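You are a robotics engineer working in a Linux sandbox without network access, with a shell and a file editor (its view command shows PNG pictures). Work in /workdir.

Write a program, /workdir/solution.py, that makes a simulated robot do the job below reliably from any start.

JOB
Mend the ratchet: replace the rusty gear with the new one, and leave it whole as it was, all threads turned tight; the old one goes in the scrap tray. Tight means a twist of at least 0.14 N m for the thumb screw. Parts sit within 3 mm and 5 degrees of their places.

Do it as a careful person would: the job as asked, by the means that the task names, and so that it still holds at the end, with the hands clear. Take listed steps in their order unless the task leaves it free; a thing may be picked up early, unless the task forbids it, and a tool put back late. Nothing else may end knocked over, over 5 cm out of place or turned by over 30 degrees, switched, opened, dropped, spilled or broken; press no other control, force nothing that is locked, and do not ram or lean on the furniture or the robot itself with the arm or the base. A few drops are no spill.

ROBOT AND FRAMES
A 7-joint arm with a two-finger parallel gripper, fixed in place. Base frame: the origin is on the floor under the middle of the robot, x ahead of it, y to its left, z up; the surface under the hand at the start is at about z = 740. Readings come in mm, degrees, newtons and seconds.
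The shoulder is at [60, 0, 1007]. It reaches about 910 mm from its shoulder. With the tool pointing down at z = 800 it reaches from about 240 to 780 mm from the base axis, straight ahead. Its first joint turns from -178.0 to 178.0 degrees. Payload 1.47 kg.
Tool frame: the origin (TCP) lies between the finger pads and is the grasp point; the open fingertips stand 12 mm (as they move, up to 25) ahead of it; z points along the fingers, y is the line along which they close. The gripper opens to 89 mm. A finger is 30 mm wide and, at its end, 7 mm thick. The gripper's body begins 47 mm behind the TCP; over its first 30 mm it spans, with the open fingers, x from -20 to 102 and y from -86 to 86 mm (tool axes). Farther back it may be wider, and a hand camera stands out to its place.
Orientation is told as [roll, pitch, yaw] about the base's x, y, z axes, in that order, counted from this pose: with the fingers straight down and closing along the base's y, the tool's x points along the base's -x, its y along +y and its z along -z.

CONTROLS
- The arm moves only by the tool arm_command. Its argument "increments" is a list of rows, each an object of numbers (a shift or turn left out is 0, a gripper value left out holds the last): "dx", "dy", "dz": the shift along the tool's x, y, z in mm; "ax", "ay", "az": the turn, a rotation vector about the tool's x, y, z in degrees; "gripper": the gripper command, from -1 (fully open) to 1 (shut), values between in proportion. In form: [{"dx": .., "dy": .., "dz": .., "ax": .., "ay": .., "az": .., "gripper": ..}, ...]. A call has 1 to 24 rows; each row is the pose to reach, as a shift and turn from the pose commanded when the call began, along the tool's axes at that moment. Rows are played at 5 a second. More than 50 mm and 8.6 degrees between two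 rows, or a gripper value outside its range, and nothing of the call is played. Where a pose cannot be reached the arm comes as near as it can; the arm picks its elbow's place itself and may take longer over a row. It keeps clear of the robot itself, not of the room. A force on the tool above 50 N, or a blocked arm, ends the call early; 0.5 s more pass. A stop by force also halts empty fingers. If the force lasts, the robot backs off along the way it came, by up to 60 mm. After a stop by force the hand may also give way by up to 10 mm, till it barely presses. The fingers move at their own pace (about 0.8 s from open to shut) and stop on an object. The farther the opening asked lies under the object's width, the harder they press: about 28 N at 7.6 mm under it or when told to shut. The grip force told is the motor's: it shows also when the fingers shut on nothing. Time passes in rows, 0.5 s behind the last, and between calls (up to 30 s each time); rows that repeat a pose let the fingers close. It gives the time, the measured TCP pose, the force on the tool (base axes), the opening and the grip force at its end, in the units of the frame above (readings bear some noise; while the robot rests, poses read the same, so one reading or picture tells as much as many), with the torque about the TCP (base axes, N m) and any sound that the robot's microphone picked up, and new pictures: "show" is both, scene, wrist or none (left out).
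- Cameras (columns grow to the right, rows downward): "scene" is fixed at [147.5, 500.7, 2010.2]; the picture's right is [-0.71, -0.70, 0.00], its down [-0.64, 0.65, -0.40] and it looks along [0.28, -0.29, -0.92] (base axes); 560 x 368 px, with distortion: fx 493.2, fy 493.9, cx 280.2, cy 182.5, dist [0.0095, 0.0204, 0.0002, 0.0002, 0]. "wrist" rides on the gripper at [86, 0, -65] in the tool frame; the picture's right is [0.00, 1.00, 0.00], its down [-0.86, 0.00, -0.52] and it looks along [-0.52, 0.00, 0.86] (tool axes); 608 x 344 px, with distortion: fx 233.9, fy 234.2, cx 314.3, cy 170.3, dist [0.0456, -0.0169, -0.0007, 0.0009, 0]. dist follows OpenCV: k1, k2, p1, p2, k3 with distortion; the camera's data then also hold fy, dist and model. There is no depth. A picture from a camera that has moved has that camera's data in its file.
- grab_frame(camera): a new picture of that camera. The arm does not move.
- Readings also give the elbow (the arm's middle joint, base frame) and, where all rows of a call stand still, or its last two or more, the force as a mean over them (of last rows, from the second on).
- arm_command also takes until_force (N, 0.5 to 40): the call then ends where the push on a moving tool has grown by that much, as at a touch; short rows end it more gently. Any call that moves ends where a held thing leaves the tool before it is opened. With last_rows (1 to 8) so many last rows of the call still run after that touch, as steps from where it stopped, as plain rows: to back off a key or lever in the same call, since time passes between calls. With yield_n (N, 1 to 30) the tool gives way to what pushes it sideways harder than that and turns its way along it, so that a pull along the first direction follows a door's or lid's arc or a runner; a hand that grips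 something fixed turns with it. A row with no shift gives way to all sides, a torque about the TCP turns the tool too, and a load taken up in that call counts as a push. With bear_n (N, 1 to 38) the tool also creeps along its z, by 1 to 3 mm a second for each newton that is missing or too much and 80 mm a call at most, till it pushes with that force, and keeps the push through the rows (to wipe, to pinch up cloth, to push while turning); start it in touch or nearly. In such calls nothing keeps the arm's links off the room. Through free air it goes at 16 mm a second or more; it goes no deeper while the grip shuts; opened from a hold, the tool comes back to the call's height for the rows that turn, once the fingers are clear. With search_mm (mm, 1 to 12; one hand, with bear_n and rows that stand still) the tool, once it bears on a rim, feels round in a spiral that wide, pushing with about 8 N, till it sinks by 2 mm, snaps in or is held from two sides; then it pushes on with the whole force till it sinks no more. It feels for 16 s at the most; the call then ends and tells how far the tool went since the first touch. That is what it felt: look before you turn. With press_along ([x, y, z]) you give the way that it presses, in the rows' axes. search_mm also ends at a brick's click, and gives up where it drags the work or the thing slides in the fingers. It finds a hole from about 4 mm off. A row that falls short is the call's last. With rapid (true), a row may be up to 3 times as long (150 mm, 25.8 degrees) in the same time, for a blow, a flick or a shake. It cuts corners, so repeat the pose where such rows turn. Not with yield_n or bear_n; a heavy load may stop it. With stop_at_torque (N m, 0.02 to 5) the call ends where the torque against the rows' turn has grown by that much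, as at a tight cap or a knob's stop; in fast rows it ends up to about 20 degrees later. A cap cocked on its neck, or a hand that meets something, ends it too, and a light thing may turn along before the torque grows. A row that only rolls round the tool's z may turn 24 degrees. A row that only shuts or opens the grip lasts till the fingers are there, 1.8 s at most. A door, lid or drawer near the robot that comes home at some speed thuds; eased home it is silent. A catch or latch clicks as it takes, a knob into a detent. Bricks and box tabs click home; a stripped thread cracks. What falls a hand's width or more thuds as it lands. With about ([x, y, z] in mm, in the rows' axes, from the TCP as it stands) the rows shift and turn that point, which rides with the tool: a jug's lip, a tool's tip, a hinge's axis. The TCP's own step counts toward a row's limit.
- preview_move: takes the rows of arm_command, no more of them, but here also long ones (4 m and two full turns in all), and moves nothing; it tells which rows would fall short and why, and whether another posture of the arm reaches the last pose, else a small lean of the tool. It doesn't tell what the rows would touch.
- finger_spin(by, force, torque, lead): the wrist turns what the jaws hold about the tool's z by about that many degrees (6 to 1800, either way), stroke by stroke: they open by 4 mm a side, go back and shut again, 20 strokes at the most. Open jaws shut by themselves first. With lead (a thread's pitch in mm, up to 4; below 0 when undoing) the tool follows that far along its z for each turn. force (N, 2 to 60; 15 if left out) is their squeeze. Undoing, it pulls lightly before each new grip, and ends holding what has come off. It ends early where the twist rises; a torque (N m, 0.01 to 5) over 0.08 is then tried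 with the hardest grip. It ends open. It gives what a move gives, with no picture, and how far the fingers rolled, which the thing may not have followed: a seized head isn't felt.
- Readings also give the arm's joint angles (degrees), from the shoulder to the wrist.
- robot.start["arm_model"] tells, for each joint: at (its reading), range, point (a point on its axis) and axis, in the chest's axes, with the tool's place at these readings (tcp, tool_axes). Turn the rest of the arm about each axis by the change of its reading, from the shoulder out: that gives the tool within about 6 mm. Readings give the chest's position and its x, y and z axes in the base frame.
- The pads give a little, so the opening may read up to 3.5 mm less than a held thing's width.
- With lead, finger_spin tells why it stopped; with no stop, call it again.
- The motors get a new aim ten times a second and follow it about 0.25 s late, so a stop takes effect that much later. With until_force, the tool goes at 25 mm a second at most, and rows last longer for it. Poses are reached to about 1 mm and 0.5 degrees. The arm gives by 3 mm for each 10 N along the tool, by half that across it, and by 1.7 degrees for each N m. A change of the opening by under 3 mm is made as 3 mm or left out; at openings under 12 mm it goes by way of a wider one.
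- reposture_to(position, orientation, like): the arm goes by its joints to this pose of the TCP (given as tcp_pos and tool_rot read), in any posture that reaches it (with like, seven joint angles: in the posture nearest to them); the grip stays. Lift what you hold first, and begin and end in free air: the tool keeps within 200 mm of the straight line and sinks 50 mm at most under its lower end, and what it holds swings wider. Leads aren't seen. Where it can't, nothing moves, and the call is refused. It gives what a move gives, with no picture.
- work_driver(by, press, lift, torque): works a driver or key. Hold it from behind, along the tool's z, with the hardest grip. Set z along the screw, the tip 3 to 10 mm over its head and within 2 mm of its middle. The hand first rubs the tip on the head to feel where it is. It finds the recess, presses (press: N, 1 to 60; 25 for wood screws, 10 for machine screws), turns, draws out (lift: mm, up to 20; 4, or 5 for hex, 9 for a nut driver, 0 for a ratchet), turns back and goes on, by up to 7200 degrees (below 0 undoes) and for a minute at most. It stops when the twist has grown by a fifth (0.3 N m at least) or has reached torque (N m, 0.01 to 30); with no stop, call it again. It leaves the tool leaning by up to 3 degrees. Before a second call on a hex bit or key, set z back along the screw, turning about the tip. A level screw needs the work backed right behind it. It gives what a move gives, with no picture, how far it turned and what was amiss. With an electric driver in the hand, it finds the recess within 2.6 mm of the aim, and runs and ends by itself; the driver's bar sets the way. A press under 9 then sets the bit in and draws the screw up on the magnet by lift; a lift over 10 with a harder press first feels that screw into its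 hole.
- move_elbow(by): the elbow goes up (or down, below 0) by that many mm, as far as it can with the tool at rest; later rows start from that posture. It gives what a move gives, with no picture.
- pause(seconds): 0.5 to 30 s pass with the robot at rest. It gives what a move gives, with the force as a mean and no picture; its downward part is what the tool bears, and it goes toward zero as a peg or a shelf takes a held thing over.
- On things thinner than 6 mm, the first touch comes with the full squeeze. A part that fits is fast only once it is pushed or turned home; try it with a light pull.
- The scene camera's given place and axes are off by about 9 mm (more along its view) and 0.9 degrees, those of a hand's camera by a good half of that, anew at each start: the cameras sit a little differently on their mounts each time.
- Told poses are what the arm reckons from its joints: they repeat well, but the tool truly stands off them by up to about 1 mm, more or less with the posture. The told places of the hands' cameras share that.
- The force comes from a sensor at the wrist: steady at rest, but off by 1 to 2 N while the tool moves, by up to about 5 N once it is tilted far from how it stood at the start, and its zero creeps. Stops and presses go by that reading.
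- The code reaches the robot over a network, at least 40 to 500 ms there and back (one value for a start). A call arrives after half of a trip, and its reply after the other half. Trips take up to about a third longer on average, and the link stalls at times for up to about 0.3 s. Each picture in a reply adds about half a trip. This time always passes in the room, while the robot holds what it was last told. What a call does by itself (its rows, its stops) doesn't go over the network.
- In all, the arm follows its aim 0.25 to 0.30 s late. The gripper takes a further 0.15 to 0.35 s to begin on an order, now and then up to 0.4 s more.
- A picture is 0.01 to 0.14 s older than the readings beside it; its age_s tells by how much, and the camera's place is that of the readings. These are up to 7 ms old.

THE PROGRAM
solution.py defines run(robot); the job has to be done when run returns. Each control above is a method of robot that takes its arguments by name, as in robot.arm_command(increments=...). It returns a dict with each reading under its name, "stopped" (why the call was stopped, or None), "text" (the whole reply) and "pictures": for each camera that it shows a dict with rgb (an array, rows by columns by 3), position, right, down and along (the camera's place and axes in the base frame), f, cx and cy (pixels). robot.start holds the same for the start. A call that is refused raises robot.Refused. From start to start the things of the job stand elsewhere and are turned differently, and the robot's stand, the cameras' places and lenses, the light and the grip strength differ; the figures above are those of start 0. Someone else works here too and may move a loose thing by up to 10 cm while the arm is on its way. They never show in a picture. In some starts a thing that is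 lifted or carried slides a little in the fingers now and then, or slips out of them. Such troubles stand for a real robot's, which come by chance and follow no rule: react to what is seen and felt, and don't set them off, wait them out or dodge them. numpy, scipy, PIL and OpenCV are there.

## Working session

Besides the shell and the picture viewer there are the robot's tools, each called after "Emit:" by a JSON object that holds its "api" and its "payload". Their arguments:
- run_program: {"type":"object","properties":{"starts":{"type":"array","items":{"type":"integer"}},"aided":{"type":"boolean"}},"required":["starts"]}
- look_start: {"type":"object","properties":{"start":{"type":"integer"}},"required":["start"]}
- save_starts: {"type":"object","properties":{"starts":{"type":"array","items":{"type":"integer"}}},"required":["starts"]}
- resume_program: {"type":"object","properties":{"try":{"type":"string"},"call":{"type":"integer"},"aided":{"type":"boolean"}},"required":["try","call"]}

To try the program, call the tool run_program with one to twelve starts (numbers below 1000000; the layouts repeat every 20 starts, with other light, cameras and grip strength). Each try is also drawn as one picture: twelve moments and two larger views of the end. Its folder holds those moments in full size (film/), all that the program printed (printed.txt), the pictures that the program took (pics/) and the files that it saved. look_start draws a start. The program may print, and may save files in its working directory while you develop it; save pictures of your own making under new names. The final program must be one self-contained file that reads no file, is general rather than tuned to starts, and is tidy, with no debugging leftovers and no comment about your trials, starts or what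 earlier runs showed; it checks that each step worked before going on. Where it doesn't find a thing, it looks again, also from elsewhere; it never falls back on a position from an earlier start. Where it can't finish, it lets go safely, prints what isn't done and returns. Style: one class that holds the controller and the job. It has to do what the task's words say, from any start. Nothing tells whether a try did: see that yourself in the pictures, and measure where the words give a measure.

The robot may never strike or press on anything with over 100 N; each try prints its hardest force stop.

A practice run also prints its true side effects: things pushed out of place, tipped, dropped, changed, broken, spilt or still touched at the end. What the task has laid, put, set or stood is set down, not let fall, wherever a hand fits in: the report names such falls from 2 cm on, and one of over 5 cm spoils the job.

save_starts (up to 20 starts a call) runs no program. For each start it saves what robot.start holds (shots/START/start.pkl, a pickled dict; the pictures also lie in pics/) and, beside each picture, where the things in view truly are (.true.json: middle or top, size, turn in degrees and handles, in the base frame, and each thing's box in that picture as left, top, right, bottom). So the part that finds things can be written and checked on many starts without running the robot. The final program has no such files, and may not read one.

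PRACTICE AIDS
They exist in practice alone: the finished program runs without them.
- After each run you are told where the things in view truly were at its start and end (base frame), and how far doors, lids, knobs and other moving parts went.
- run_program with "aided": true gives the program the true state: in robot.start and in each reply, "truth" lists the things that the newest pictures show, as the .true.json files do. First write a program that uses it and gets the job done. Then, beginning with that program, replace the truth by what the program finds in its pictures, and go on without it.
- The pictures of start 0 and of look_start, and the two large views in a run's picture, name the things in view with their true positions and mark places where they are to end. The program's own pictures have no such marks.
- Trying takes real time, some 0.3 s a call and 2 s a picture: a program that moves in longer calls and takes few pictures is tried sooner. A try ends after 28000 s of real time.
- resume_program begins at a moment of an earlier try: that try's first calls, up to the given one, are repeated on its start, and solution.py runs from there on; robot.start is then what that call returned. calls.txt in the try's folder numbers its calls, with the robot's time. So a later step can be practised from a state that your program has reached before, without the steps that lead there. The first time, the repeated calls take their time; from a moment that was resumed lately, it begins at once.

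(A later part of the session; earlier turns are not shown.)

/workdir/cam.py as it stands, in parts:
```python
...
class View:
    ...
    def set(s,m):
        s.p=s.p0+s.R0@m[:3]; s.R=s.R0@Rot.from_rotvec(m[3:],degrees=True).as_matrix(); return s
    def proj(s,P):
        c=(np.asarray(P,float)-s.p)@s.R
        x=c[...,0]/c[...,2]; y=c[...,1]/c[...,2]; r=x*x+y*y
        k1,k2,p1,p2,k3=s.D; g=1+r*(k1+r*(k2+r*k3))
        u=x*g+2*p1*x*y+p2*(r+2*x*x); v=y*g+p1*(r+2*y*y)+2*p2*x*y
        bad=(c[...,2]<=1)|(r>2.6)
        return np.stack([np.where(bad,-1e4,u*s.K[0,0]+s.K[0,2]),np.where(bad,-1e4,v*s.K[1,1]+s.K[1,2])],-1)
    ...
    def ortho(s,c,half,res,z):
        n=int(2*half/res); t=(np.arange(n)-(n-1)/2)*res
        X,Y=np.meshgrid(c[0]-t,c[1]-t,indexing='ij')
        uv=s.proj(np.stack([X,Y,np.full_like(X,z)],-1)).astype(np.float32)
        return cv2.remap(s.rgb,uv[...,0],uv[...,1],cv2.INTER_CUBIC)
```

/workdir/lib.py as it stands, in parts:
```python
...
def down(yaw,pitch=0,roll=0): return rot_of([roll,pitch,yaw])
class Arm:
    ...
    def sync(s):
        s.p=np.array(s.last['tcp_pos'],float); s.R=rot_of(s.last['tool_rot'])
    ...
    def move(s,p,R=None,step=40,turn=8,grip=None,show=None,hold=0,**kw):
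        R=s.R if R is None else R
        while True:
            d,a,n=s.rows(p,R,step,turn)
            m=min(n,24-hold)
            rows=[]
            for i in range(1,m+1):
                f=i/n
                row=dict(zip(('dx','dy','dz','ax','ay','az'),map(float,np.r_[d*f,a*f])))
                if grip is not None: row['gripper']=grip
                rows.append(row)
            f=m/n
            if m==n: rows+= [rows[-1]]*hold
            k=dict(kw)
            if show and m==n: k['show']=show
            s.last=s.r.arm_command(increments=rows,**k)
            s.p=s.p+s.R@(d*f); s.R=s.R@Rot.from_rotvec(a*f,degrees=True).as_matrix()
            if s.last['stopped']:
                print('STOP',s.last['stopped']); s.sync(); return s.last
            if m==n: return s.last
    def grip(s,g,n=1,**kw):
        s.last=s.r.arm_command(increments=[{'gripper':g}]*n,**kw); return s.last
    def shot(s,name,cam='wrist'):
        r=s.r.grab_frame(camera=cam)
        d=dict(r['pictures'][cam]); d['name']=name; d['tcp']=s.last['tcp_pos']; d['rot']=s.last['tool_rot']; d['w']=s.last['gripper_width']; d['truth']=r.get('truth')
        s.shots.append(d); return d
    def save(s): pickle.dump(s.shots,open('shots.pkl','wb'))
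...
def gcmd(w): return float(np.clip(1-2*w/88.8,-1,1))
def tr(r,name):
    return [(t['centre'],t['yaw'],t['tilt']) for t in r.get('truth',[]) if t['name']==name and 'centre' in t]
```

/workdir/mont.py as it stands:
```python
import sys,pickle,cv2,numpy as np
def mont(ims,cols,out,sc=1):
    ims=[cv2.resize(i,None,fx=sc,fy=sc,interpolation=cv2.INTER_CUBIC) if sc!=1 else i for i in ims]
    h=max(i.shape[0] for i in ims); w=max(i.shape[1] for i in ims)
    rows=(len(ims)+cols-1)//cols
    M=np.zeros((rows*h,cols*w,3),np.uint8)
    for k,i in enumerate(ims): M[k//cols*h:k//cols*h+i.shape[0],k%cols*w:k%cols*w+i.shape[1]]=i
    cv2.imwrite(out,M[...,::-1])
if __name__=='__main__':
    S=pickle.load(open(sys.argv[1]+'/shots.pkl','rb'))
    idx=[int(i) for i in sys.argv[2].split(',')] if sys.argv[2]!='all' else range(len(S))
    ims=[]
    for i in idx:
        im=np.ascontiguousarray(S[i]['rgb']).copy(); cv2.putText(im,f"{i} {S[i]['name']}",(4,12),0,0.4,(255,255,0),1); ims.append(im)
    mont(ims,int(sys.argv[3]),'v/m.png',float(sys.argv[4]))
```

View /workdir/v/m.png

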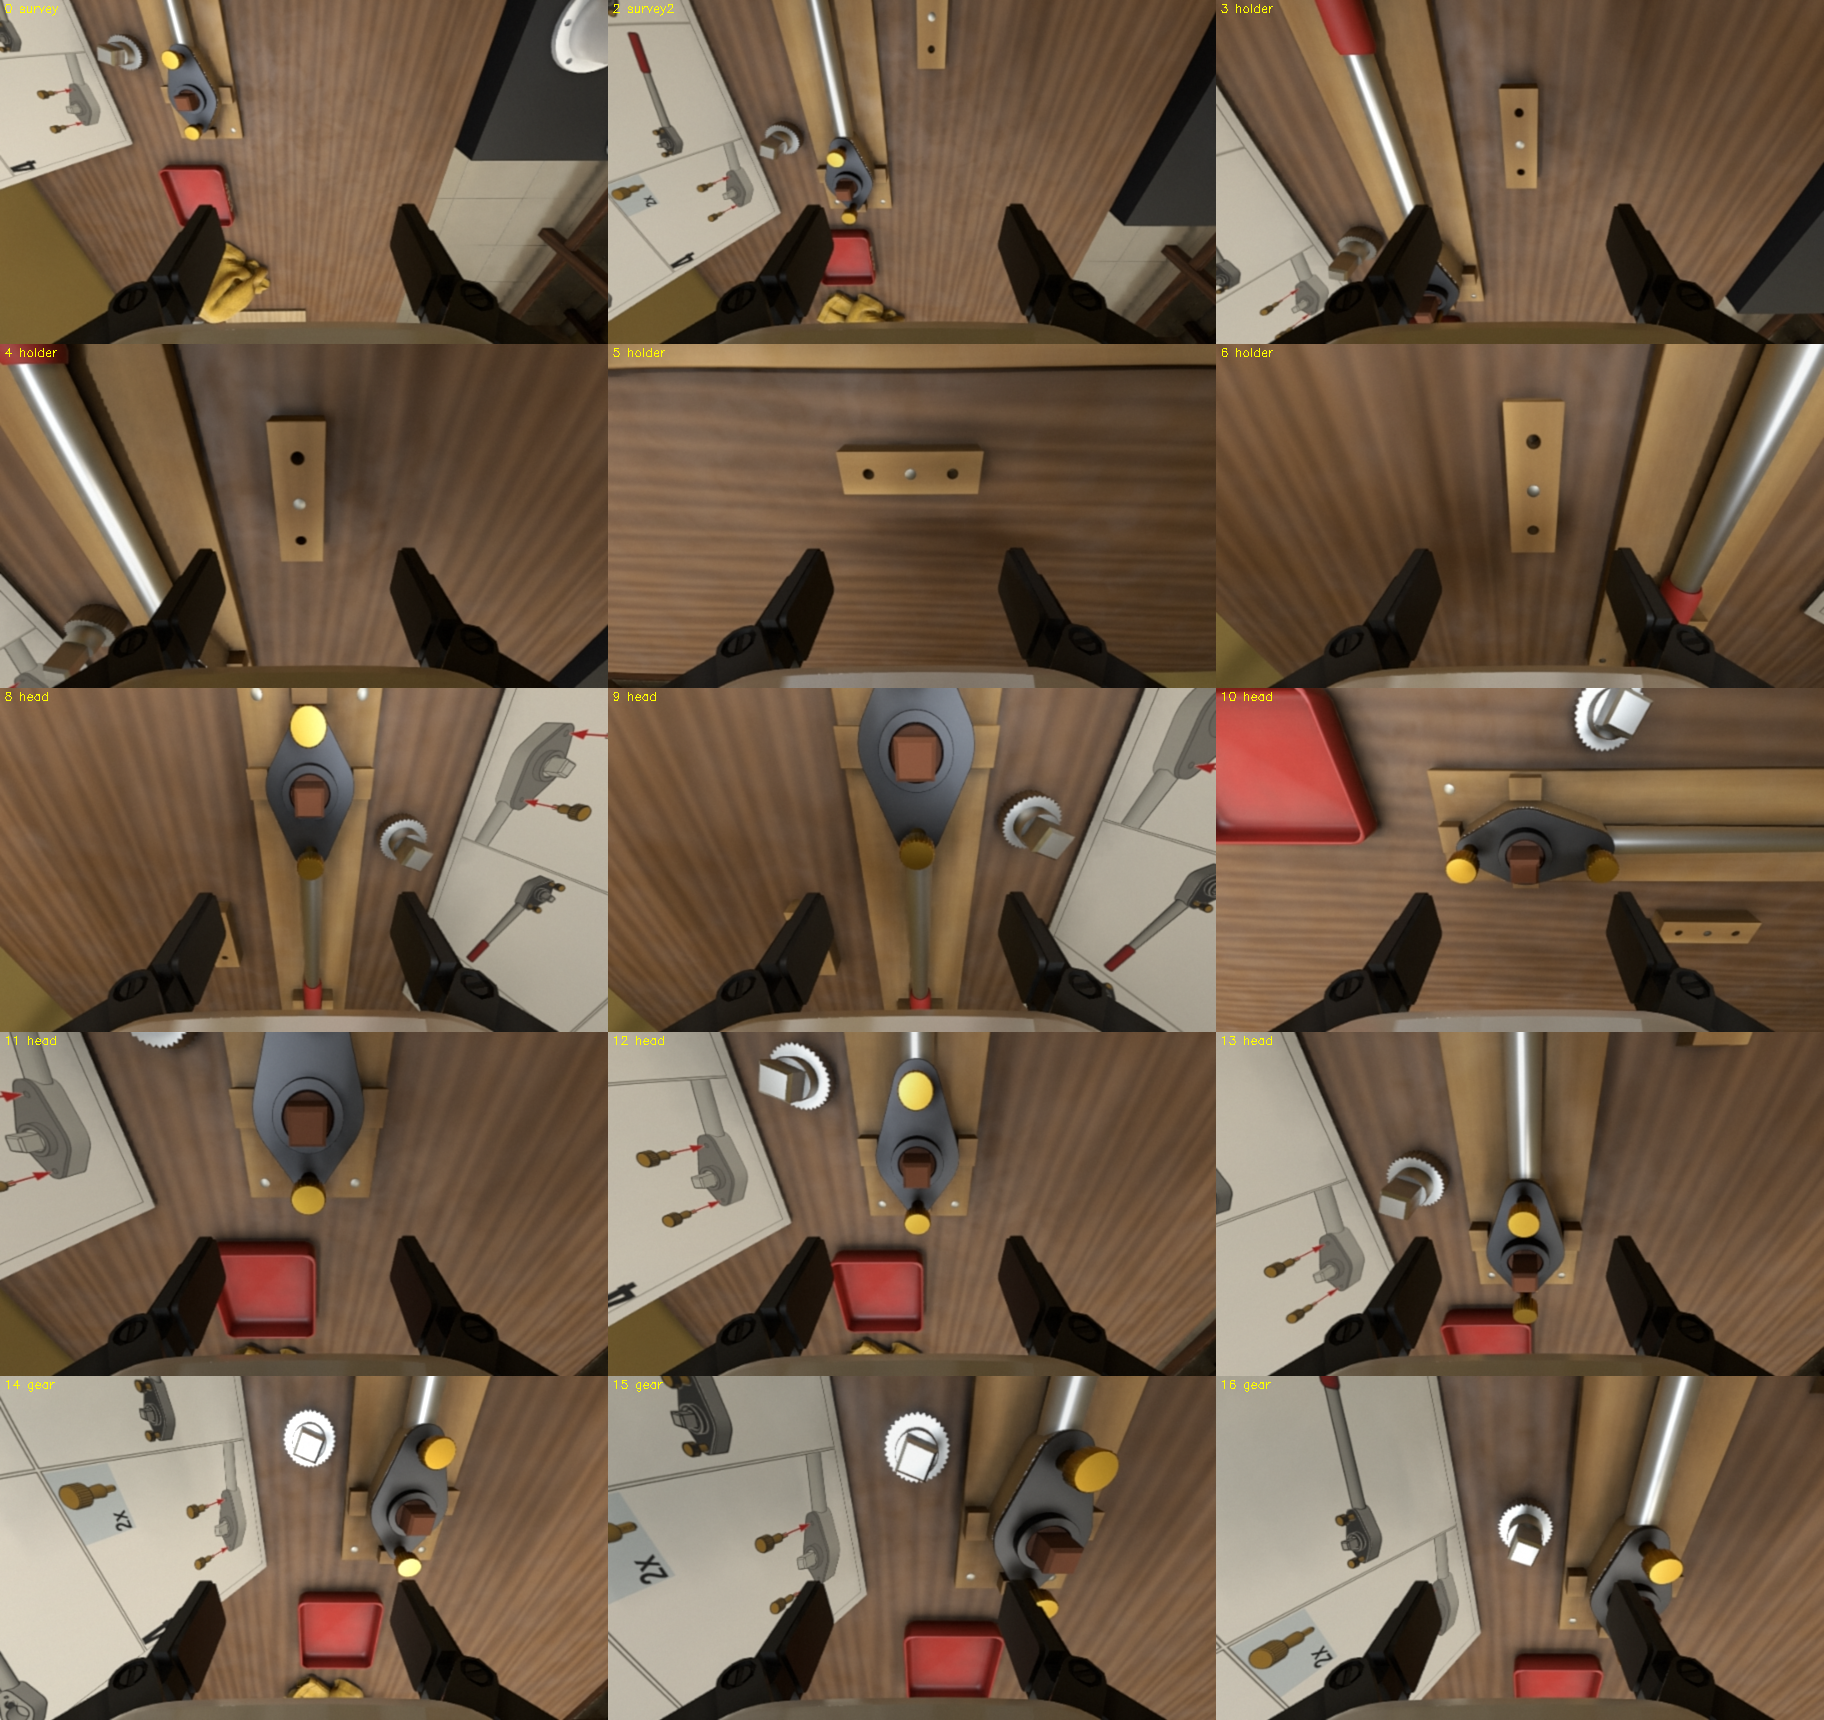

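```bash
cd /workdir; cat > fit.py <<'EOF'
from cam import *
from scipy.optimize import least_squares
import pickle,glob
def load(run): return pickle.load(open(run+'/shots.pkl','rb'))
def circle(cx,cy,r,z,n=None):
    n=n or max(12,int(r*3)); a=np.arange(n)*2*np.pi/n
    return np.c_[cx+r*np.cos(a),cy+r*np.sin(a),np.full(n,z)],np.c_[np.cos(a),np.sin(a),np.zeros(n)]
def rect(hx,hy,z,nx,ny,m=0.9):
    P=[];N=[]
    for s in(-1,1):
        t=np.linspace(-m,m,nx); P.append(np.c_[t*hx,np.full(nx,s*hy),np.full(nx,z)]); N.append(np.tile([0,s,0],(nx,1)))
        t=np.linspace(-m,m,ny); P.append(np.c_[np.full(ny,s*hx),t*hy,np.full(ny,z)]); N.append(np.tile([s,0,0],(ny,1)))
    return np.vstack(P),np.vstack(N).astype(float)
def join(*c): return np.vstack([a for a,b in c]),np.vstack([b for a,b in c])
def place(c,x,y,th):
    R=Rot.from_euler('z',th,degrees=True).as_matrix()
    return c[0]@R.T+[x,y,0],c[1]@R.T
def edges(v,P,N,reach):
    p=v.proj(P); t=v.proj(P+0.3*np.cross([0,0,1.],N))-p; o=v.proj(P+0.3*N)-p
    t/=np.linalg.norm(t,axis=1)[:,None]+1e-9; n=np.c_[-t[:,1],t[:,0]]; n*=np.sign((n*o).sum(1))[:,None]
    s=np.arange(-reach-1,reach+1.01,0.5)
    if not hasattr(v,'sm'): v.sm=cv2.GaussianBlur(v.rgb.astype(np.float32),(0,0),0.7)
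    prof=0
    for k in(-1,0,1):
        q=(p[:,None]+s[None,:,None]*n[:,None]+k*t[:,None]).astype(np.float32)
        prof=prof+cv2.remap(v.sm,q[...,0],q[...,1],cv2.INTER_CUBIC)/3
    g=np.linalg.norm(prof[:,2:]-prof[:,:-2],axis=2); s=s[1:-1]
    pk=np.zeros_like(g,bool); pk[:,1:-1]=(g[:,1:-1]>=g[:,2:])&(g[:,1:-1]>=g[:,:-2])
    sc=g*pk*np.exp(-0.5*(s/reach)**2); i=np.clip(sc.argmax(1),1,len(s)-2); r=np.arange(len(p))
    a,b,c=g[r,i-1],g[r,i],g[r,i+1]; d=s[i]+0.25*(a-c)/np.minimum(a-2*b+c,-1e-6)
    h,w=v.rgb.shape[:2]
    ok=(sc.max(1)>5)&(p[:,0]>reach+3)&(p[:,0]<w-reach-3)&(p[:,1]>reach+3)&(p[:,1]<h-reach-3)
    ok&=(p[:,1]<195)|(abs(p[:,0]-310)<60)&(p[:,1]<300)
    return p+d[:,None]*n,n,ok
def fit(views,model,x0,sig,reaches=(6,4,2.5,2),mount=True,m0=None):
    x0=np.array(x0,float); m0=np.zeros(6) if m0 is None else m0
    x=np.r_[x0,m0]; k=len(x0); pri=np.r_[x0,np.zeros(6) if mount else m0]
    S=np.r_[sig,[8,8,12,1,1,1] if mount else [1e-3]*6]
    for reach in reaches:
        E=[]
        for j,v in enumerate(views):
            v.set(x[k:]); E.append(edges(v,*model(x[:k],j),reach))
        def res(x):
            out=[]
            for j,(v,(q,n,ok)) in enumerate(zip(views,E)):
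                v.set(x[k:]); out.append(((v.proj(model(x[:k],j)[0])-q)*n).sum(1)[ok])
            return np.r_[np.concatenate(out),(x-pri)/S]
        r=least_squares(res,x,loss='cauchy',f_scale=max(0.5,reach/4),x_scale=np.minimum(S,1),max_nfev=30); x=r.x
    for v in views: v.set(x[k:])
    f=r.fun[:-len(x)]
    return x[:k],x[k:],(np.median(abs(f)),np.mean(abs(f)<1))
def holes(v,c,z=760):
    o=v.ortho(c,80,0.5,z); lab=cv2.cvtColor(cv2.GaussianBlur(o,(0,0),1.5),cv2.COLOR_RGB2LAB).astype(np.float32)
    b=lab[...,2]; med=np.median(b[o.sum(2)>60]); m=(b>med+10).astype(np.uint8)
    m=cv2.morphologyEx(m,cv2.MORPH_CLOSE,np.ones((25,25),np.uint8))
    n,l,st,ce=cv2.connectedComponentsWithStats(m)
    i=1+np.argmin([np.linalg.norm(ce[i]-160)+1e3*(st[i,4]<5000) for i in range(1,n)])
    mm=cv2.erode((l==i).astype(np.uint8),np.ones((25,25),np.uint8))
    L=cv2.GaussianBlur(lab[...,0],(0,0),3); L[mm==0]=999; out=[]
    for _ in range(2):
        r,cc=np.unravel_index(L.argmin(),L.shape); out.append([c[0]-(r-159.5)*.5,c[1]-(cc-159.5)*.5,z]); cv2.circle(L,(cc,r),40,999,-1)
    return np.array(out)
EOF
cat > g1.py <<'EOF'
from fit import *
np.set_printoptions(precision=2,suppress=True,linewidth=200)
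M={}
for run in sorted(glob.glob('runs/005_*')):
    S=load(run); g=[t for t in S[0]['truth0'] if t['name']=='rusty gear'][0]; o=np.array(g['centre'][:2]); th=g['yaw']
    u=np.array([np.cos(np.radians(th)),np.sin(np.radians(th))]); w=np.array([-u[1],u[0]]); c=o+200*u-120*w
    V=[View(s) for s in S if s['name']=='holder']
    obs=[]
    for v in V:
        H=holes(v,c); H=H[np.argsort(H[:,:2]@u)]; obs.append(v.proj(H))
    def res(x):
        H=np.array([np.r_[x[:2]+s*x[3]*np.array([np.cos(np.radians(x[2])),np.sin(np.radians(x[2]))]),x[4]] for s in(-1,1)])
        return np.r_[np.concatenate([(v.set(x[5:]).proj(H)-q).ravel() for v,q in zip(V,obs)]),x[5:]/[8,8,12,1,1,1],(x[4]-760)/5]
    r=least_squares(res,np.r_[c,th,30,760,np.zeros(6)],loss='soft_l1'); x=r.x
    def model(p,j): return place(join(rect(p[5],p[6],p[4],30,10),circle(-p[3],0,p[7],p[4]),circle(p[3],0,p[7],p[4])),*p[:3])
    p,m,q=fit(V,model,np.r_[x[:5],50,15,3.7],[9,9,9,9,9,9,9,9],m0=x[5:])
    d=p[:2]-o
    print(run[9:],np.r_[d@u,d@w,p[2]-th],p[3:],m,np.array(q)); M[run]=m
pickle.dump(M,open('mounts.pkl','wb'))
EOF
python3 g1.py
```

```text
start0 [ 188.7  -118.36    5.03] [  9.88 764.25  51.61  15.46   1.44] [-1.06 -8.92 78.14 -0.78  1.96 -5.7 ] [0.36 0.7 ]
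start1 [ 194.5  -114.53   -0.88] [ 29.89 758.89  49.79  15.95   3.7 ] [ 5.07  4.97 -1.66 -0.2  -0.6   0.9 ] [0.09 1.  ]
start11 [ 194.71 -115.      0.59] [ 29.93 758.07  49.79  15.88   3.87] [-4.67  0.34  1.44 -0.16  0.59  0.  ] [0.13 1.  ]Traceback (most recent call last):
  File "/workdir/g1.py", line 16, in <module>
    p,m,q=fit(V,model,np.r_[x[:5],50,15,3.7],[9,9,9,9,9,9,9,9],m0=x[5:])
          ~~~^^^^^^^^^^^^^^^^^^^^^^^^^^^^^^^^^^^^^^^^^^^^^^^^^^^^^^^^^^^
  File "/workdir/fit.py", line 48, in fit
    r=least_squares(res,x,loss='cauchy',f_scale=max(0.5,reach/4),x_scale=np.minimum(S,1),max_nfev=30); x=r.x
    return func(*args, **kwargs)
    result = trf(vector_fun.fun, vector_fun.jac, x0, f0, J0, lb, ub, ftol, xtol,
                 gtol, max_nfev, x_scale, loss_function, tr_solver,
                 tr_options.copy(), verbose, callback=callback_wrapped)
    return trf_no_bounds(
        fun, jac, x0, f0, J0, ftol, xtol, gtol, max_nfev, x_scale,
        loss_function, tr_solver, tr_options, verbose, callback=callback)
    f_new = fun(x_new)
    self._update_fun()
    ~~~~~~~~~~~~~~~~^^
    self.f = self.fun_wrapped(xp_copy(self.x))
             ~~~~~~~~~~~~~~~~^^^^^^^^^^^^^^^^^
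    return np.atleast_1d(self.fun(x))
                         ~~~~~~~~^^^
    return self.f(x, *self.args, **self.kwargs)
           ~~~~~~^^^^^^^^^^^^^^^^^^^^^^^^^^^^^^
  File "/workdir/fit.py", line 46, in res
    v.set(x[k:]); out.append(((v.proj(model(x[:k],j)[0])-q)*n).sum(1)[ok])
                               ~~~~~~~~~~~~~~~~~~~~~~~~~^~
ValueError: operands could not be broadcast together with shapes (106,2) (104,2) 
```

```bash
cd /workdir; cat runs/004_start0/calls.txt | tail -4; cat >> lib.py <<'EOF'
def brief(r):
    return ' | '.join(l for l in r['text'].split('\n') if not l.startswith(('chest','elbow','joint','wrist_torque')))
def say(s,t=''):
    l=s.last
    print(t,'t',l['time_s'],l['tcp_pos'],l['tool_rot'],'F',l['wrist_force'],'w',l['gripper_width'],l['gripper_force'],'j7',l['joint angles'][6],(l['stopped'] or '')[:60])
Arm.say=say
EOF
sed -i "s/print('STOP',s.last\['stopped'\]); //" lib.py
cat > e5.py <<'EOF'
def run(robot):
    a=Arm(robot)
    def park(y):
        a.move([a.p[0],a.p[1],862],down(90)); a.move([515,y,862],down(90))
        a.move([515,y,817],step=20,hold=2); a.shot('over holder'); a.say('over'); print(tr(a.last,'thumb screw'))
        a.move([515,y,790],step=2,until_force=4); a.say('in'); print(tr(a.last,'thumb screw')); a.shot('in holder')
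        a.grip(gcmd(34)); a.move(a.p+[0,0,70]); print(tr(a.last,'thumb screw')); a.shot('parked')
    park(-35)
    a.move([630,232,870],down(90)); a.move([630,232,823],step=10,until_force=8); a.say()
    for i in range(3):
        a.last=robot.finger_spin(by=-1800,force=15,lead=-1.0); print(brief(a.last)); a.sync()
        if a.last['gripper_force']>3: break
    a.move(a.p+[0,0,30],step=10)
    park(25)
    a.move([630,190,880],down(90),grip=gcmd(56)); a.shot('cover')
    a.move([630,250,850],down(90),hold=2); a.shot('cover')
    a.move([630,190,850],down(90)); a.move([630,190,809],step=10,until_force=8); a.say()
    a.grip(gcmd(25)); a.say('cover gripped'); a.shot('cover gripped')
    a.move([630,190,860],step=8,until_force=15); a.say('up'); a.shot('cover up')
    a.move([430,120,860]); a.move([430,120,780],step=20); a.move([430,120,760],step=2,until_force=4); a.say('cover down')
    a.grip(gcmd(56)); a.move(a.p+[0,0,60],hold=2); a.shot('cover on table'); print(tr(a.last,'cover plate'))
    a.move(a.p+[0,50,0],hold=2); a.shot('cover on table')
    a.move([630,190,880],grip=gcmd(36)); a.move([630,250,850],hold=2); a.shot('open'); a.move([630,190,850],hold=2); a.shot('open')
    a.move([630,190,820],step=10,until_force=8); a.grip(gcmd(5)); a.say('gear gripped'); a.shot('gear gripped')
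    a.move([630,190,860],step=8,until_force=15); a.say('up'); a.shot('gear up')
    a.move([462,342,860]); a.shot('tray'); a.move([462,342,815],step=20); a.move([462,342,790],step=2,until_force=4); a.say('gear down')
    a.grip(gcmd(36)); a.move(a.p+[0,0,60],hold=2); a.shot('tray'); print(tr(a.last,'rusty gear'))
    a.move([630,190,870],grip=-1,hold=2); a.shot('pocket'); a.move([630,250,830],hold=2); a.shot('pocket'); a.move([630,190,820],hold=2); a.shot('pocket')
    a.move([630,190,870]); a.move([650,190,840],down(180),hold=2); a.shot('pocket'); a.move([630,190,870],down(90))
    a.save()
EOF
cat lib.py e5.py > solution.py
```

```text
31 239.1 s finger_spin
32 239.3 s grab_frame
33 240.7 s arm_command
34 240.9 s grab_frame
```

Emit:
{"api": "resume_program", "payload": {"try": "runs/004_start0", "call": 33, "aided": true}}

```text
start 0: the program ran to its end; ended at 323 s after 67 calls; force stops 1, the hardest at 50 N; side effects: none; picture: runs/006_start0/film.png
truly, at the start (base frame, mm): new gear middle [524.0, 116.0, 767.0], turned 5.0 degrees; cover plate middle [630.0, 183.0, 785.0], turned -90.0 degrees; thumb screw middle [630.0, 232.0, 791.0], turned -90.0 degrees; thumb screw middle [630.0, 138.0, 791.0], turned -90.0 degrees; rusty gear middle [630.0, 190.0, 786.0], turned -90.0 degrees; scrap tray top [462.0, 342.0, 744.0], turned 152.0 degrees; scrap tray middle [462.0, 342.0, 752.0], turned 152.0 degrees; ratchet body middle [630.0, 17.0, 765.0], turned -90.0 degrees
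truly, at the end (base frame, mm): new gear middle [298.0, 41.0, 768.0], turned 14.0 degrees; cover plate middle [630.0, 183.0, 785.0], turned -90.0 degrees; thumb screw middle [630.0, 232.0, 791.0], turned -90.0 degrees; thumb screw middle [337.0, 6.0, 748.0], turned 150.0 degrees; rusty gear middle [630.0, 190.0, 786.0], turned -90.0 degrees; scrap tray top [462.0, 342.0, 744.0], turned 152.0 degrees; ratchet body middle [630.0, 17.0, 765.0], turned -90.0 degrees; scrap tray middle [462.0, 342.0, 752.0], turned 152.0 degrees; ratchet leaflet middle [826.0, 39.0, 873.0], turned -92.0 degrees
over t 245.9 [429.3, 84.3, 815.6] [-0.4, -0.4, 48.3] F [-0.1, 0.1, -0.6] w 20.9 27.8 j7 -161.3 
[([630.0, 232.0, 791.0], -90.0, 0), ([430.0, 84.0, 785.0], 46.0, 1)]
in t 249.9 [429.8, 84.1, 790.6] [-0.4, -0.4, 48.2] F [-0.2, -0.1, 0.5] w 20.9 28.0 j7 -161.7 stopped in row 14: the force on the tool changed by as much 
[([630.0, 232.0, 791.0], -90.0, 0), ([431.0, 84.0, 760.0], 42.0, 1)]
[([630.0, 232.0, 791.0], -90.0, 0), ([431.0, 84.0, 760.0], 42.0, 0)]
 t 255.7 [501.4, 136.3, 852.6] [-0.2, -0.4, 63.1] F [-0.1, 0.3, 0.0] w 34.3 0.0 j7 -175.6 
time_s: 258.5 | tcp_pos: [501.4, 136.2, 852.5] | tool_rot: [-0.2, -0.4, 63.0] | wrist_force: [-0.2, 0.3, -0.2] | mean force: [-0.12, 0.29, -0.13] | gripper_width: 0.0 | gripper_force: 20.4 | fingers rolled: 0.0 | strokes: 0 | stopped: the jaws are shut, and hold nothing
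over t 262.8 [499.6, 131.7, 871.5] [0.0, 0.0, 62.8] F [-0.1, 0.3, 0.2] w 0.0 19.9 j7 -175.1 
[([630.0, 232.0, 791.0], -90.0, 0), ([431.0, 84.0, 760.0], 42.0, 0)]
in t 266.8 [498.3, 131.0, 843.1] [0.4, 0.1, 62.3] F [0.0, 0.0, -0.4] w 0.0 20.1 j7 -175.4 
[([630.0, 232.0, 791.0], -90.0, 0), ([431.0, 84.0, 760.0], 42.0, 0)]
[([630.0, 232.0, 791.0], -90.0, 0), ([431.0, 84.0, 760.0], 42.0, 0)]
 t 276.7 [508.3, 136.6, 794.4] [0.1, 0.3, 61.5] F [0.4, 0.4, 1.3] w 55.9 0.4 j7 -175.3 stopped in row 4: the force on the tool changed by as much a
cover gripped t 278.2 [509.4, 137.3, 797.6] [0.1, 0.1, 61.4] F [1.9, -0.3, 7.0] w 25.7 1.5 j7 -175.5 
up t 279.6 [509.8, 137.3, 797.6] [0.4, 0.4, 61.1] F [1.0, 1.5, 6.8] w 25.2 0.9 j7 -175.2 
cover down t 284.5 [310.0, 72.4, 781.8] [0.7, 1.0, 61.5] F [-0.5, 1.6, 2.4] w 25.7 0.0 j7 -170.3 stopped in row 3: the force on the tool changed by as much a
[([630.0, 183.0, 785.0], -90.0, 0)]
gear gripped t 298.0 [542.5, 169.2, 838.0] [0.7, 0.9, 60.8] F [-0.4, -0.1, -0.1] w 5.5 0.0 j7 -175.4 
up t 300.6 [542.0, 169.2, 878.2] [0.7, 0.9, 60.8] F [-0.1, 0.2, -0.4] w 5.5 0.0 j7 -174.9 
gear down t 307.8 [375.7, 323.3, 808.2] [0.7, 1.0, 60.8] F [-0.3, 0.5, 0.0] w 5.5 0.1 j7 -145.1 
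[([630.0, 190.0, 786.0], -90.0, 0)]
```

```bash
cd /workdir; cat >> fit.py <<'EOF'
TABLE=(125,92,70)
def lab(im): return cv2.cvtColor(im,cv2.COLOR_RGB2LAB).astype(np.float32)*np.float32([0.5,1,1])
def box(x0,x1,y0,y1): return np.array([[x0,y0],[x1,y0],[x1,y1],[x0,y1]],float)
def disc(x,y,r): return circle(x,y,r,0,20)[0][:,:2]
def match(v,sketch,z,c,half,res,angles):
    ext=np.vstack([p for p,_ in sketch]); lo,hi=ext.min(0),ext.max(0)
    T=np.zeros((int((hi[1]-lo[1])/res*4)//4*4,int((hi[0]-lo[0])/res*4)//4*4,3),np.uint8)
    for p,col in sketch: cv2.fillPoly(T,[np.round((p-lo)/res*4).astype(np.int32)],col)
    T=lab(cv2.resize(T,None,fx=.25,fy=.25,interpolation=cv2.INTER_AREA)); T=cv2.GaussianBlur(T,(0,0),0.8)
    best=(-1,)
    for a in angles:
        R=Rot.from_euler('z',a,degrees=True).as_matrix()[:2,:2]
        X,Y=np.meshgrid(np.arange(lo[0]-half,hi[0]+half,res)+res/2,np.arange(lo[1]-half,hi[1]+half,res)+res/2)
        P=np.stack([X,Y],-1)@R.T+c
        uv=v.proj(np.concatenate([P,np.full(X.shape+(1,),z)],-1)).astype(np.float32)
        im=cv2.remap(v.rgb,uv[...,0],uv[...,1],cv2.INTER_LINEAR,borderValue=TABLE)
        s=cv2.matchTemplate(lab(im),T,cv2.TM_CCOEFF_NORMED); _,m,_,(i,j)=cv2.minMaxLoc(s)
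        if m>best[0]: best=(m,*(c+R@(np.array([i,j])*res-half)),a)
    return np.array(best)
HOLDER=[(box(-62,62,-28,28),TABLE),(box(-50,50,-16,16),(180,135,75)),(disc(-30,0,3.7),(30,20,10)),(disc(30,0,3.7),(30,20,10)),(disc(0,0,3.5),(190,190,180))]
EOF
cat > g1.py <<'EOF'
from fit import *
np.set_printoptions(precision=2,suppress=True,linewidth=200)
M={}
for run in sorted(glob.glob('runs/005_*')):
    S=load(run); g=[t for t in S[0]['truth0'] if t['name']=='rusty gear'][0]; o=np.array(g['centre'][:2]); th=g['yaw']
    u=np.array([np.cos(np.radians(th)),np.sin(np.radians(th))]); w=np.array([-u[1],u[0]]); c=o+195*u-115*w
    V=[View(s) for s in S if s['name']=='holder']
    def H(x): return place((np.array([[-30,0,758],[30,0,758.]]),np.zeros((2,3))),*x)[0]
    F=[match(v,HOLDER,758,c,30,1,th+np.arange(-6,7,2)) for v in V]
    obs=[v.proj(H(f[1:])) for v,f in zip(V,F)]
    def res(x): return np.r_[np.concatenate([(v.set(x[3:]).proj(H(x[:3]))-q).ravel()/2 for v,q in zip(V,obs)]),x[3:]/[8,8,12,1,1,1]]
    x=least_squares(res,np.r_[c,th,np.zeros(6)],loss='soft_l1').x
    def model(p,j): return place(join(rect(p[5],p[6],p[4],30,10),circle(-p[3],0,p[7],p[4],12),circle(p[3],0,p[7],p[4],12)),*p[:3])
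    p,m,q=fit(V,model,np.r_[x[:3],30,758,50,16,3.7],[9,9,9,9,9,9,9,9],m0=x[3:],reaches=(8,5,3,2))
    d=p[:2]-o
    print(run[9:],round(min(f[0] for f in F),2),np.r_[d@u,d@w,p[2]-th],p[3:],m,np.array(q)); M[run]=m
pickle.dump(M,open('mounts.pkl','wb'))
EOF
python3 g1.py
```

```text
start0 0.79 [ 195.43 -115.12   -0.04] [ 29.78 758.86  49.54  15.86   3.76] [ 1.63 -1.29  0.73  0.31  0.67  0.45] [0.14 1.  ]
start1 0.76 [ 194.5  -114.53   -0.88] [ 29.9  757.85  49.8   15.95   3.7 ] [ 5.06  4.44 -0.8  -0.2  -0.6   0.9 ] [0.09 1.  ]
start11 0.76 [ 194.71 -115.      0.59] [ 29.93 757.55  49.79  15.89   3.87] [-4.66  0.07  1.88 -0.16  0.59  0.01] [0.13 1.  ]
start12 0.77 [ 195.2  -114.8     0.13] [ 30.   757.42  49.83  15.88   4.01] [-3.19 -2.2  -3.86  0.18  0.33  0.17] [0.08 1.  ]
start15 0.63 [ 194.29 -114.67   -0.55] [ 29.9  759.02  49.71  15.83   3.97] [ 3.82 -1.53 10.89 -0.04 -0.06  0.77] [0.09 1.  ]
start16 0.71 [ 194.52 -115.11   -0.02] [ 29.86 756.43  49.71  15.89   3.82] [-0.04  1.47 -0.39 -0.25  0.25 -0.41] [0.09 1.  ]
start19 0.71 [ 194.19 -115.02   -0.36] [ 29.88 754.95  49.62  15.77   4.01] [-3.23  0.26  2.7  -0.19 -0.52 -0.07] [0.1 1. ]
start4 0.6 [ 194.58 -114.43    0.14] [ 30.07 754.83  49.99  15.95   3.84] [ 3.12  2.21 -8.77 -0.37  0.33 -0.01] [0.09 1.  ]
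start5 0.71 [ 194.66 -115.12    0.22] [ 29.95 761.97  49.8   15.88   3.94] [ 1.87  2.69  3.16 -0.11 -0.01 -0.23] [0.09 1.  ]
start6 0.73 [ 194.83 -115.26   -0.53] [ 30.29 760.29  50.38  16.11   3.74] [ 7.32 -3.77 -6.81 -0.95 -0.19  0.64] [0.13 1.  ]
start8 0.75 [ 194.89 -114.55   -0.71] [ 29.83 758.3   49.55  15.81   3.93] [ 2.34  0.06 -4.5   0.43  0.17  0.65] [0.08 1.  ]
start9 0.64 [ 195.39 -114.68    0.13] [ 29.87 757.03  49.64  15.82   3.93] [ 4.17 -0.51 -7.03 -0.35  0.36 -0.1 ] [0.08 1.  ]
```

```bash
cd /workdir; cat >> fit.py <<'EOF'
def hull(discs,z,n=120):
    D=np.array(discs,float); a=np.radians(np.arange(0,360,2.)); N=np.c_[np.cos(a),np.sin(a)]
    i=(N[:,:1]*D[:,0]+D[:,1]).argmax(1); P=np.c_[D[i,0],0*a]+N*D[i,1:2]
    P=np.vstack([P,P[:1]]); s=np.r_[0,np.cumsum(np.linalg.norm(np.diff(P,axis=0),axis=1))]
    t=np.arange(n)/n*s[-1]; Q=np.c_[np.interp(t,s,P[:,0]),np.interp(t,s,P[:,1])]
    T=np.roll(Q,-1,0)-np.roll(Q,1,0); T/=np.linalg.norm(T,axis=1)[:,None]
    return np.c_[Q,np.full(n,z)],np.c_[T[:,1],-T[:,0],np.zeros(n)]
def draw(v,c,sc=3,col=(0,255,0)):
    im=cv2.resize(v.rgb,None,fx=sc,fy=sc,interpolation=cv2.INTER_CUBIC); p=(v.proj(c[0])+.5)*sc-.5
    for q in p: cv2.circle(im,(int(round(q[0])),int(round(q[1]))),1,col,-1)
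    return im,p
def crop(im,p,h=200):
    c=np.clip(np.median(p,0),h,np.array(im.shape[1::-1])-h).astype(int); return im[c[1]-h:c[1]+h,c[0]-h:c[0]+h]
EOF
cat > g2.py <<'EOF'
from fit import *
from mont import mont
np.set_printoptions(precision=2,suppress=True,linewidth=200)
M=pickle.load(open('mounts.pkl','rb')); ims=[]
for run in sorted(glob.glob('runs/005_*')):
    S=load(run); g=[t for t in S[0]['truth0'] if t['name']=='rusty gear'][0]; o=np.array(g['centre'][:2]); th=g['yaw']
    u=np.array([np.cos(np.radians(th)),np.sin(np.radians(th))]); w=np.array([-u[1],u[0]]); c=o+195*u-115*w
    V=[View(s) for s in S if s['name']=='holder']; n=len(V); V+=[View(s) for s in S if s['name']=='head']
    def model(p,j):
        if j<n: return place(join(rect(49.8,15.9,758,30,10),circle(-30,0,3.85,758,12),circle(30,0,3.85,758,12)),*p[:3])
        return place(join(hull([(-42,p[6]),(0,p[7]),(52,p[8])],p[9]),circle(0,0,p[10],p[11],50),circle(0,0,p[12],p[11],40),circle(p[13],0,p[15],p[16],30),circle(p[14],0,p[15],p[16],30),rect(p[17],p[17],p[18],8,8,.7)),*p[3:6])
    p,m,q=fit(V,model,np.r_[c,th,o,th,11.5,33,15.5,783,19,793,14.5,-42,52,10.3,811,9.5,814],[9]*19,m0=M[run],reaches=(5,3,2,1.5))
    print(run[9:],np.r_[p[:2]-c,p[2]-th,p[3:5]-o,p[5]-th],p[6:],m,np.array(q)); M[run]=m
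    if run.endswith(('start4','start6')):
        for j in (5,6,7,9): ims.append(crop(*draw(V[j],model(p,j)),230))
pickle.dump(M,open('mounts2.pkl','wb'))
mont(ims,4,'v/m.png')
EOF
python3 g2.py
```

```text
start0 [-0.09 -0.41 -0.03  0.06 -0.42 -0.08] [ 10.92  32.77  15.62 781.22  19.42 790.66  14.78 -41.81  51.98   9.62 809.22   9.48 809.66] [ 1.73 -1.74  0.54  0.3   0.66  0.4 ] [0.21 0.94]
start1 [0.38 0.63 0.08 0.2  0.73 0.02] [ 11.14  32.69  15.61 781.13  19.38 790.53  14.76 -41.99  51.8    9.7  809.01   9.48 809.64] [ 4.61  4.38 -1.17 -0.22 -0.32 -0.05] [0.22 0.93]
start11 [ 0.06  0.21  0.03 -0.11  0.2  -0.05] [ 11.02  32.95  15.6  781.12  19.47 790.55  14.8  -42.08  51.9    9.63 809.05   9.48 809.55] [-3.99  0.21  1.19 -0.18  0.34  0.47] [0.22 0.92]
start12 [ 0.23 -0.22 -0.07  0.32 -0.2  -0.09] [ 11.    32.86  15.67 781.37  19.52 791.02  14.86 -42.1   52.05   9.55 809.37   9.44 809.89] [-3.18 -1.81 -4.58  0.21  0.32  0.39] [0.18 0.95]
start15 [ 0.31  0.83  0.04  0.05  0.85 -0.  ] [ 11.28  32.9   15.64 781.46  19.49 791.03  14.81 -42.05  51.94   9.59 809.62   9.47 810.07] [ 3.63 -1.93 10.99  0.01  0.09  0.16] [0.2  0.92]
start16 [-0.09  0.55  0.12 -0.12  0.42  0.  ] [ 11.07  33.    15.62 781.07  19.45 790.76  14.78 -42.02  51.92   9.67 809.15   9.12 814.65] [-0.22  2.2  -2.4  -0.28  0.3  -0.53] [0.25 0.91]
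start19 [ 0.62  0.62 -0.04  0.52  0.75 -0.09] [ 10.99  32.84  15.63 781.49  19.48 791.21  14.82 -41.93  51.92   9.56 809.61   9.44 810.14] [-3.58  2.64 -0.86  0.04 -0.39 -0.36] [0.2  0.93]
start4 [0.57 0.41 0.13 0.4  0.4  0.04] [ 11.16  32.85  15.64 781.18  19.43 790.72  14.83 -42.1   52.08   9.65 809.2    9.24 814.1 ] [  3.1    4.07 -11.37  -0.27   0.33   0.  ] [0.21 0.93]
start5 [-0.09  0.33  0.16 -0.19  0.42  0.08] [ 11.21  32.92  15.69 781.13  19.49 790.79  14.81 -41.97  52.09   9.58 809.29   9.46 809.67] [ 1.87  0.49  6.4  -0.17 -0.01 -0.17] [0.19 0.92]
start6 [-0.35  0.25  0.05 -0.35  0.01 -0.1 ] [ 11.26  32.82  15.44 781.15  19.38 790.76  14.73 -41.93  51.86   9.65 809.13   9.45 809.52] [ 7.07 -4.91 -3.5  -0.86 -0.1   0.05] [0.24 0.93]
start8 [ 0.44  0.23 -0.01  0.29  0.33 -0.04] [ 10.99  32.98  15.53 781.22  19.5  790.93  14.85 -42.01  51.94   9.59 809.32   9.41 809.76] [ 1.98  0.05 -5.15  0.47  0.34 -0.03] [0.17 0.92]
start9 [ 0.37 -0.4  -0.12  0.52 -0.34 -0.17] [ 11.16  32.89  15.6  781.47  19.44 791.26  14.79 -41.97  51.99   9.64 809.6    9.46 809.93] [ 4.46  0.2  -8.67 -0.31  0.25  0.13] [0.19 0.91]
```

View /workdir/v/m.png

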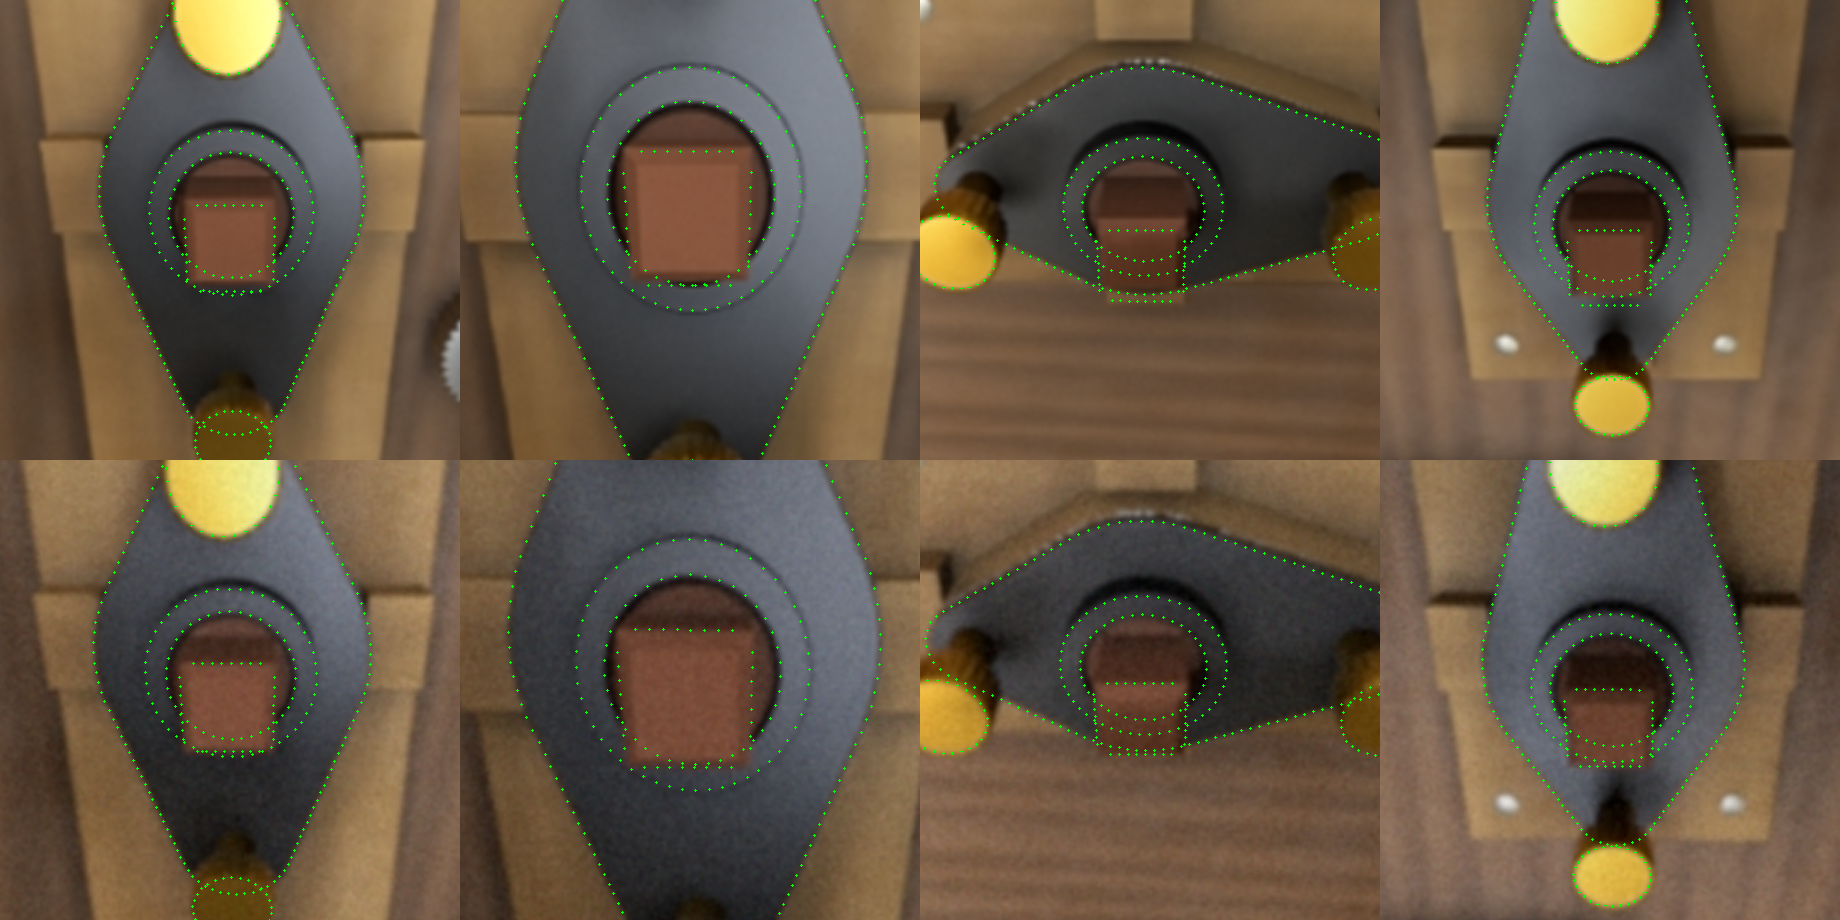

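```bash
cd /workdir; sed -i 's/15.9,758/15.9,760/; s/3.85,758/3.85,760/g; s/19,793,14.5,-42,52,10.3,811,9.5,814/19.5,793,14.8,-42,52,9.6,811,9.5,811.7/' g2.py; python3 g2.py | cut -c1-150 | head -3; cat > g3.py <<'EOF'
from fit import *
from mont import mont
M=pickle.load(open('mounts2.pkl','rb')); ims=[]
for run in sorted(glob.glob('runs/005_*')):
    S=load(run)
    for s in S:
        if s['name']=='gear':
            g=[t for t in s['truth'] if t['name']=='new gear']
            if not g: ims.append(np.zeros((200,200,3),np.uint8)); continue
            g=g[0]; v=View(s,M[run]); p=v.proj([*g['centre'][:2],775]).astype(int)
            im=cv2.copyMakeBorder(v.rgb,60,60,60,60,0)[p[1]+5:p[1]+115,p[0]+5:p[0]+115]
            ims.append(cv2.resize(im,(200,200),interpolation=cv2.INTER_CUBIC))
mont(ims,9,'v/m.png')
EOF
python3 g3.py
```

```text
start0 [-0.09 -0.41 -0.02  0.06 -0.42 -0.08] [ 10.89  32.77  15.61 783.23  19.42 792.65  14.78 -41.81  51.98   9.62 811.22   9.49 811.66] [ 1.73 -0.71
start1 [0.38 0.64 0.08 0.2  0.74 0.02] [ 11.16  32.7   15.61 783.11  19.38 792.52  14.76 -41.99  51.8    9.7  811.     9.48 811.63] [ 4.62  5.41 -2.87
start11 [ 0.06  0.22  0.03 -0.1   0.21 -0.06] [ 11.01  32.95  15.61 783.12  19.47 792.54  14.79 -42.08  51.91   9.63 811.04   9.48 811.54] [-3.98  1.2
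```

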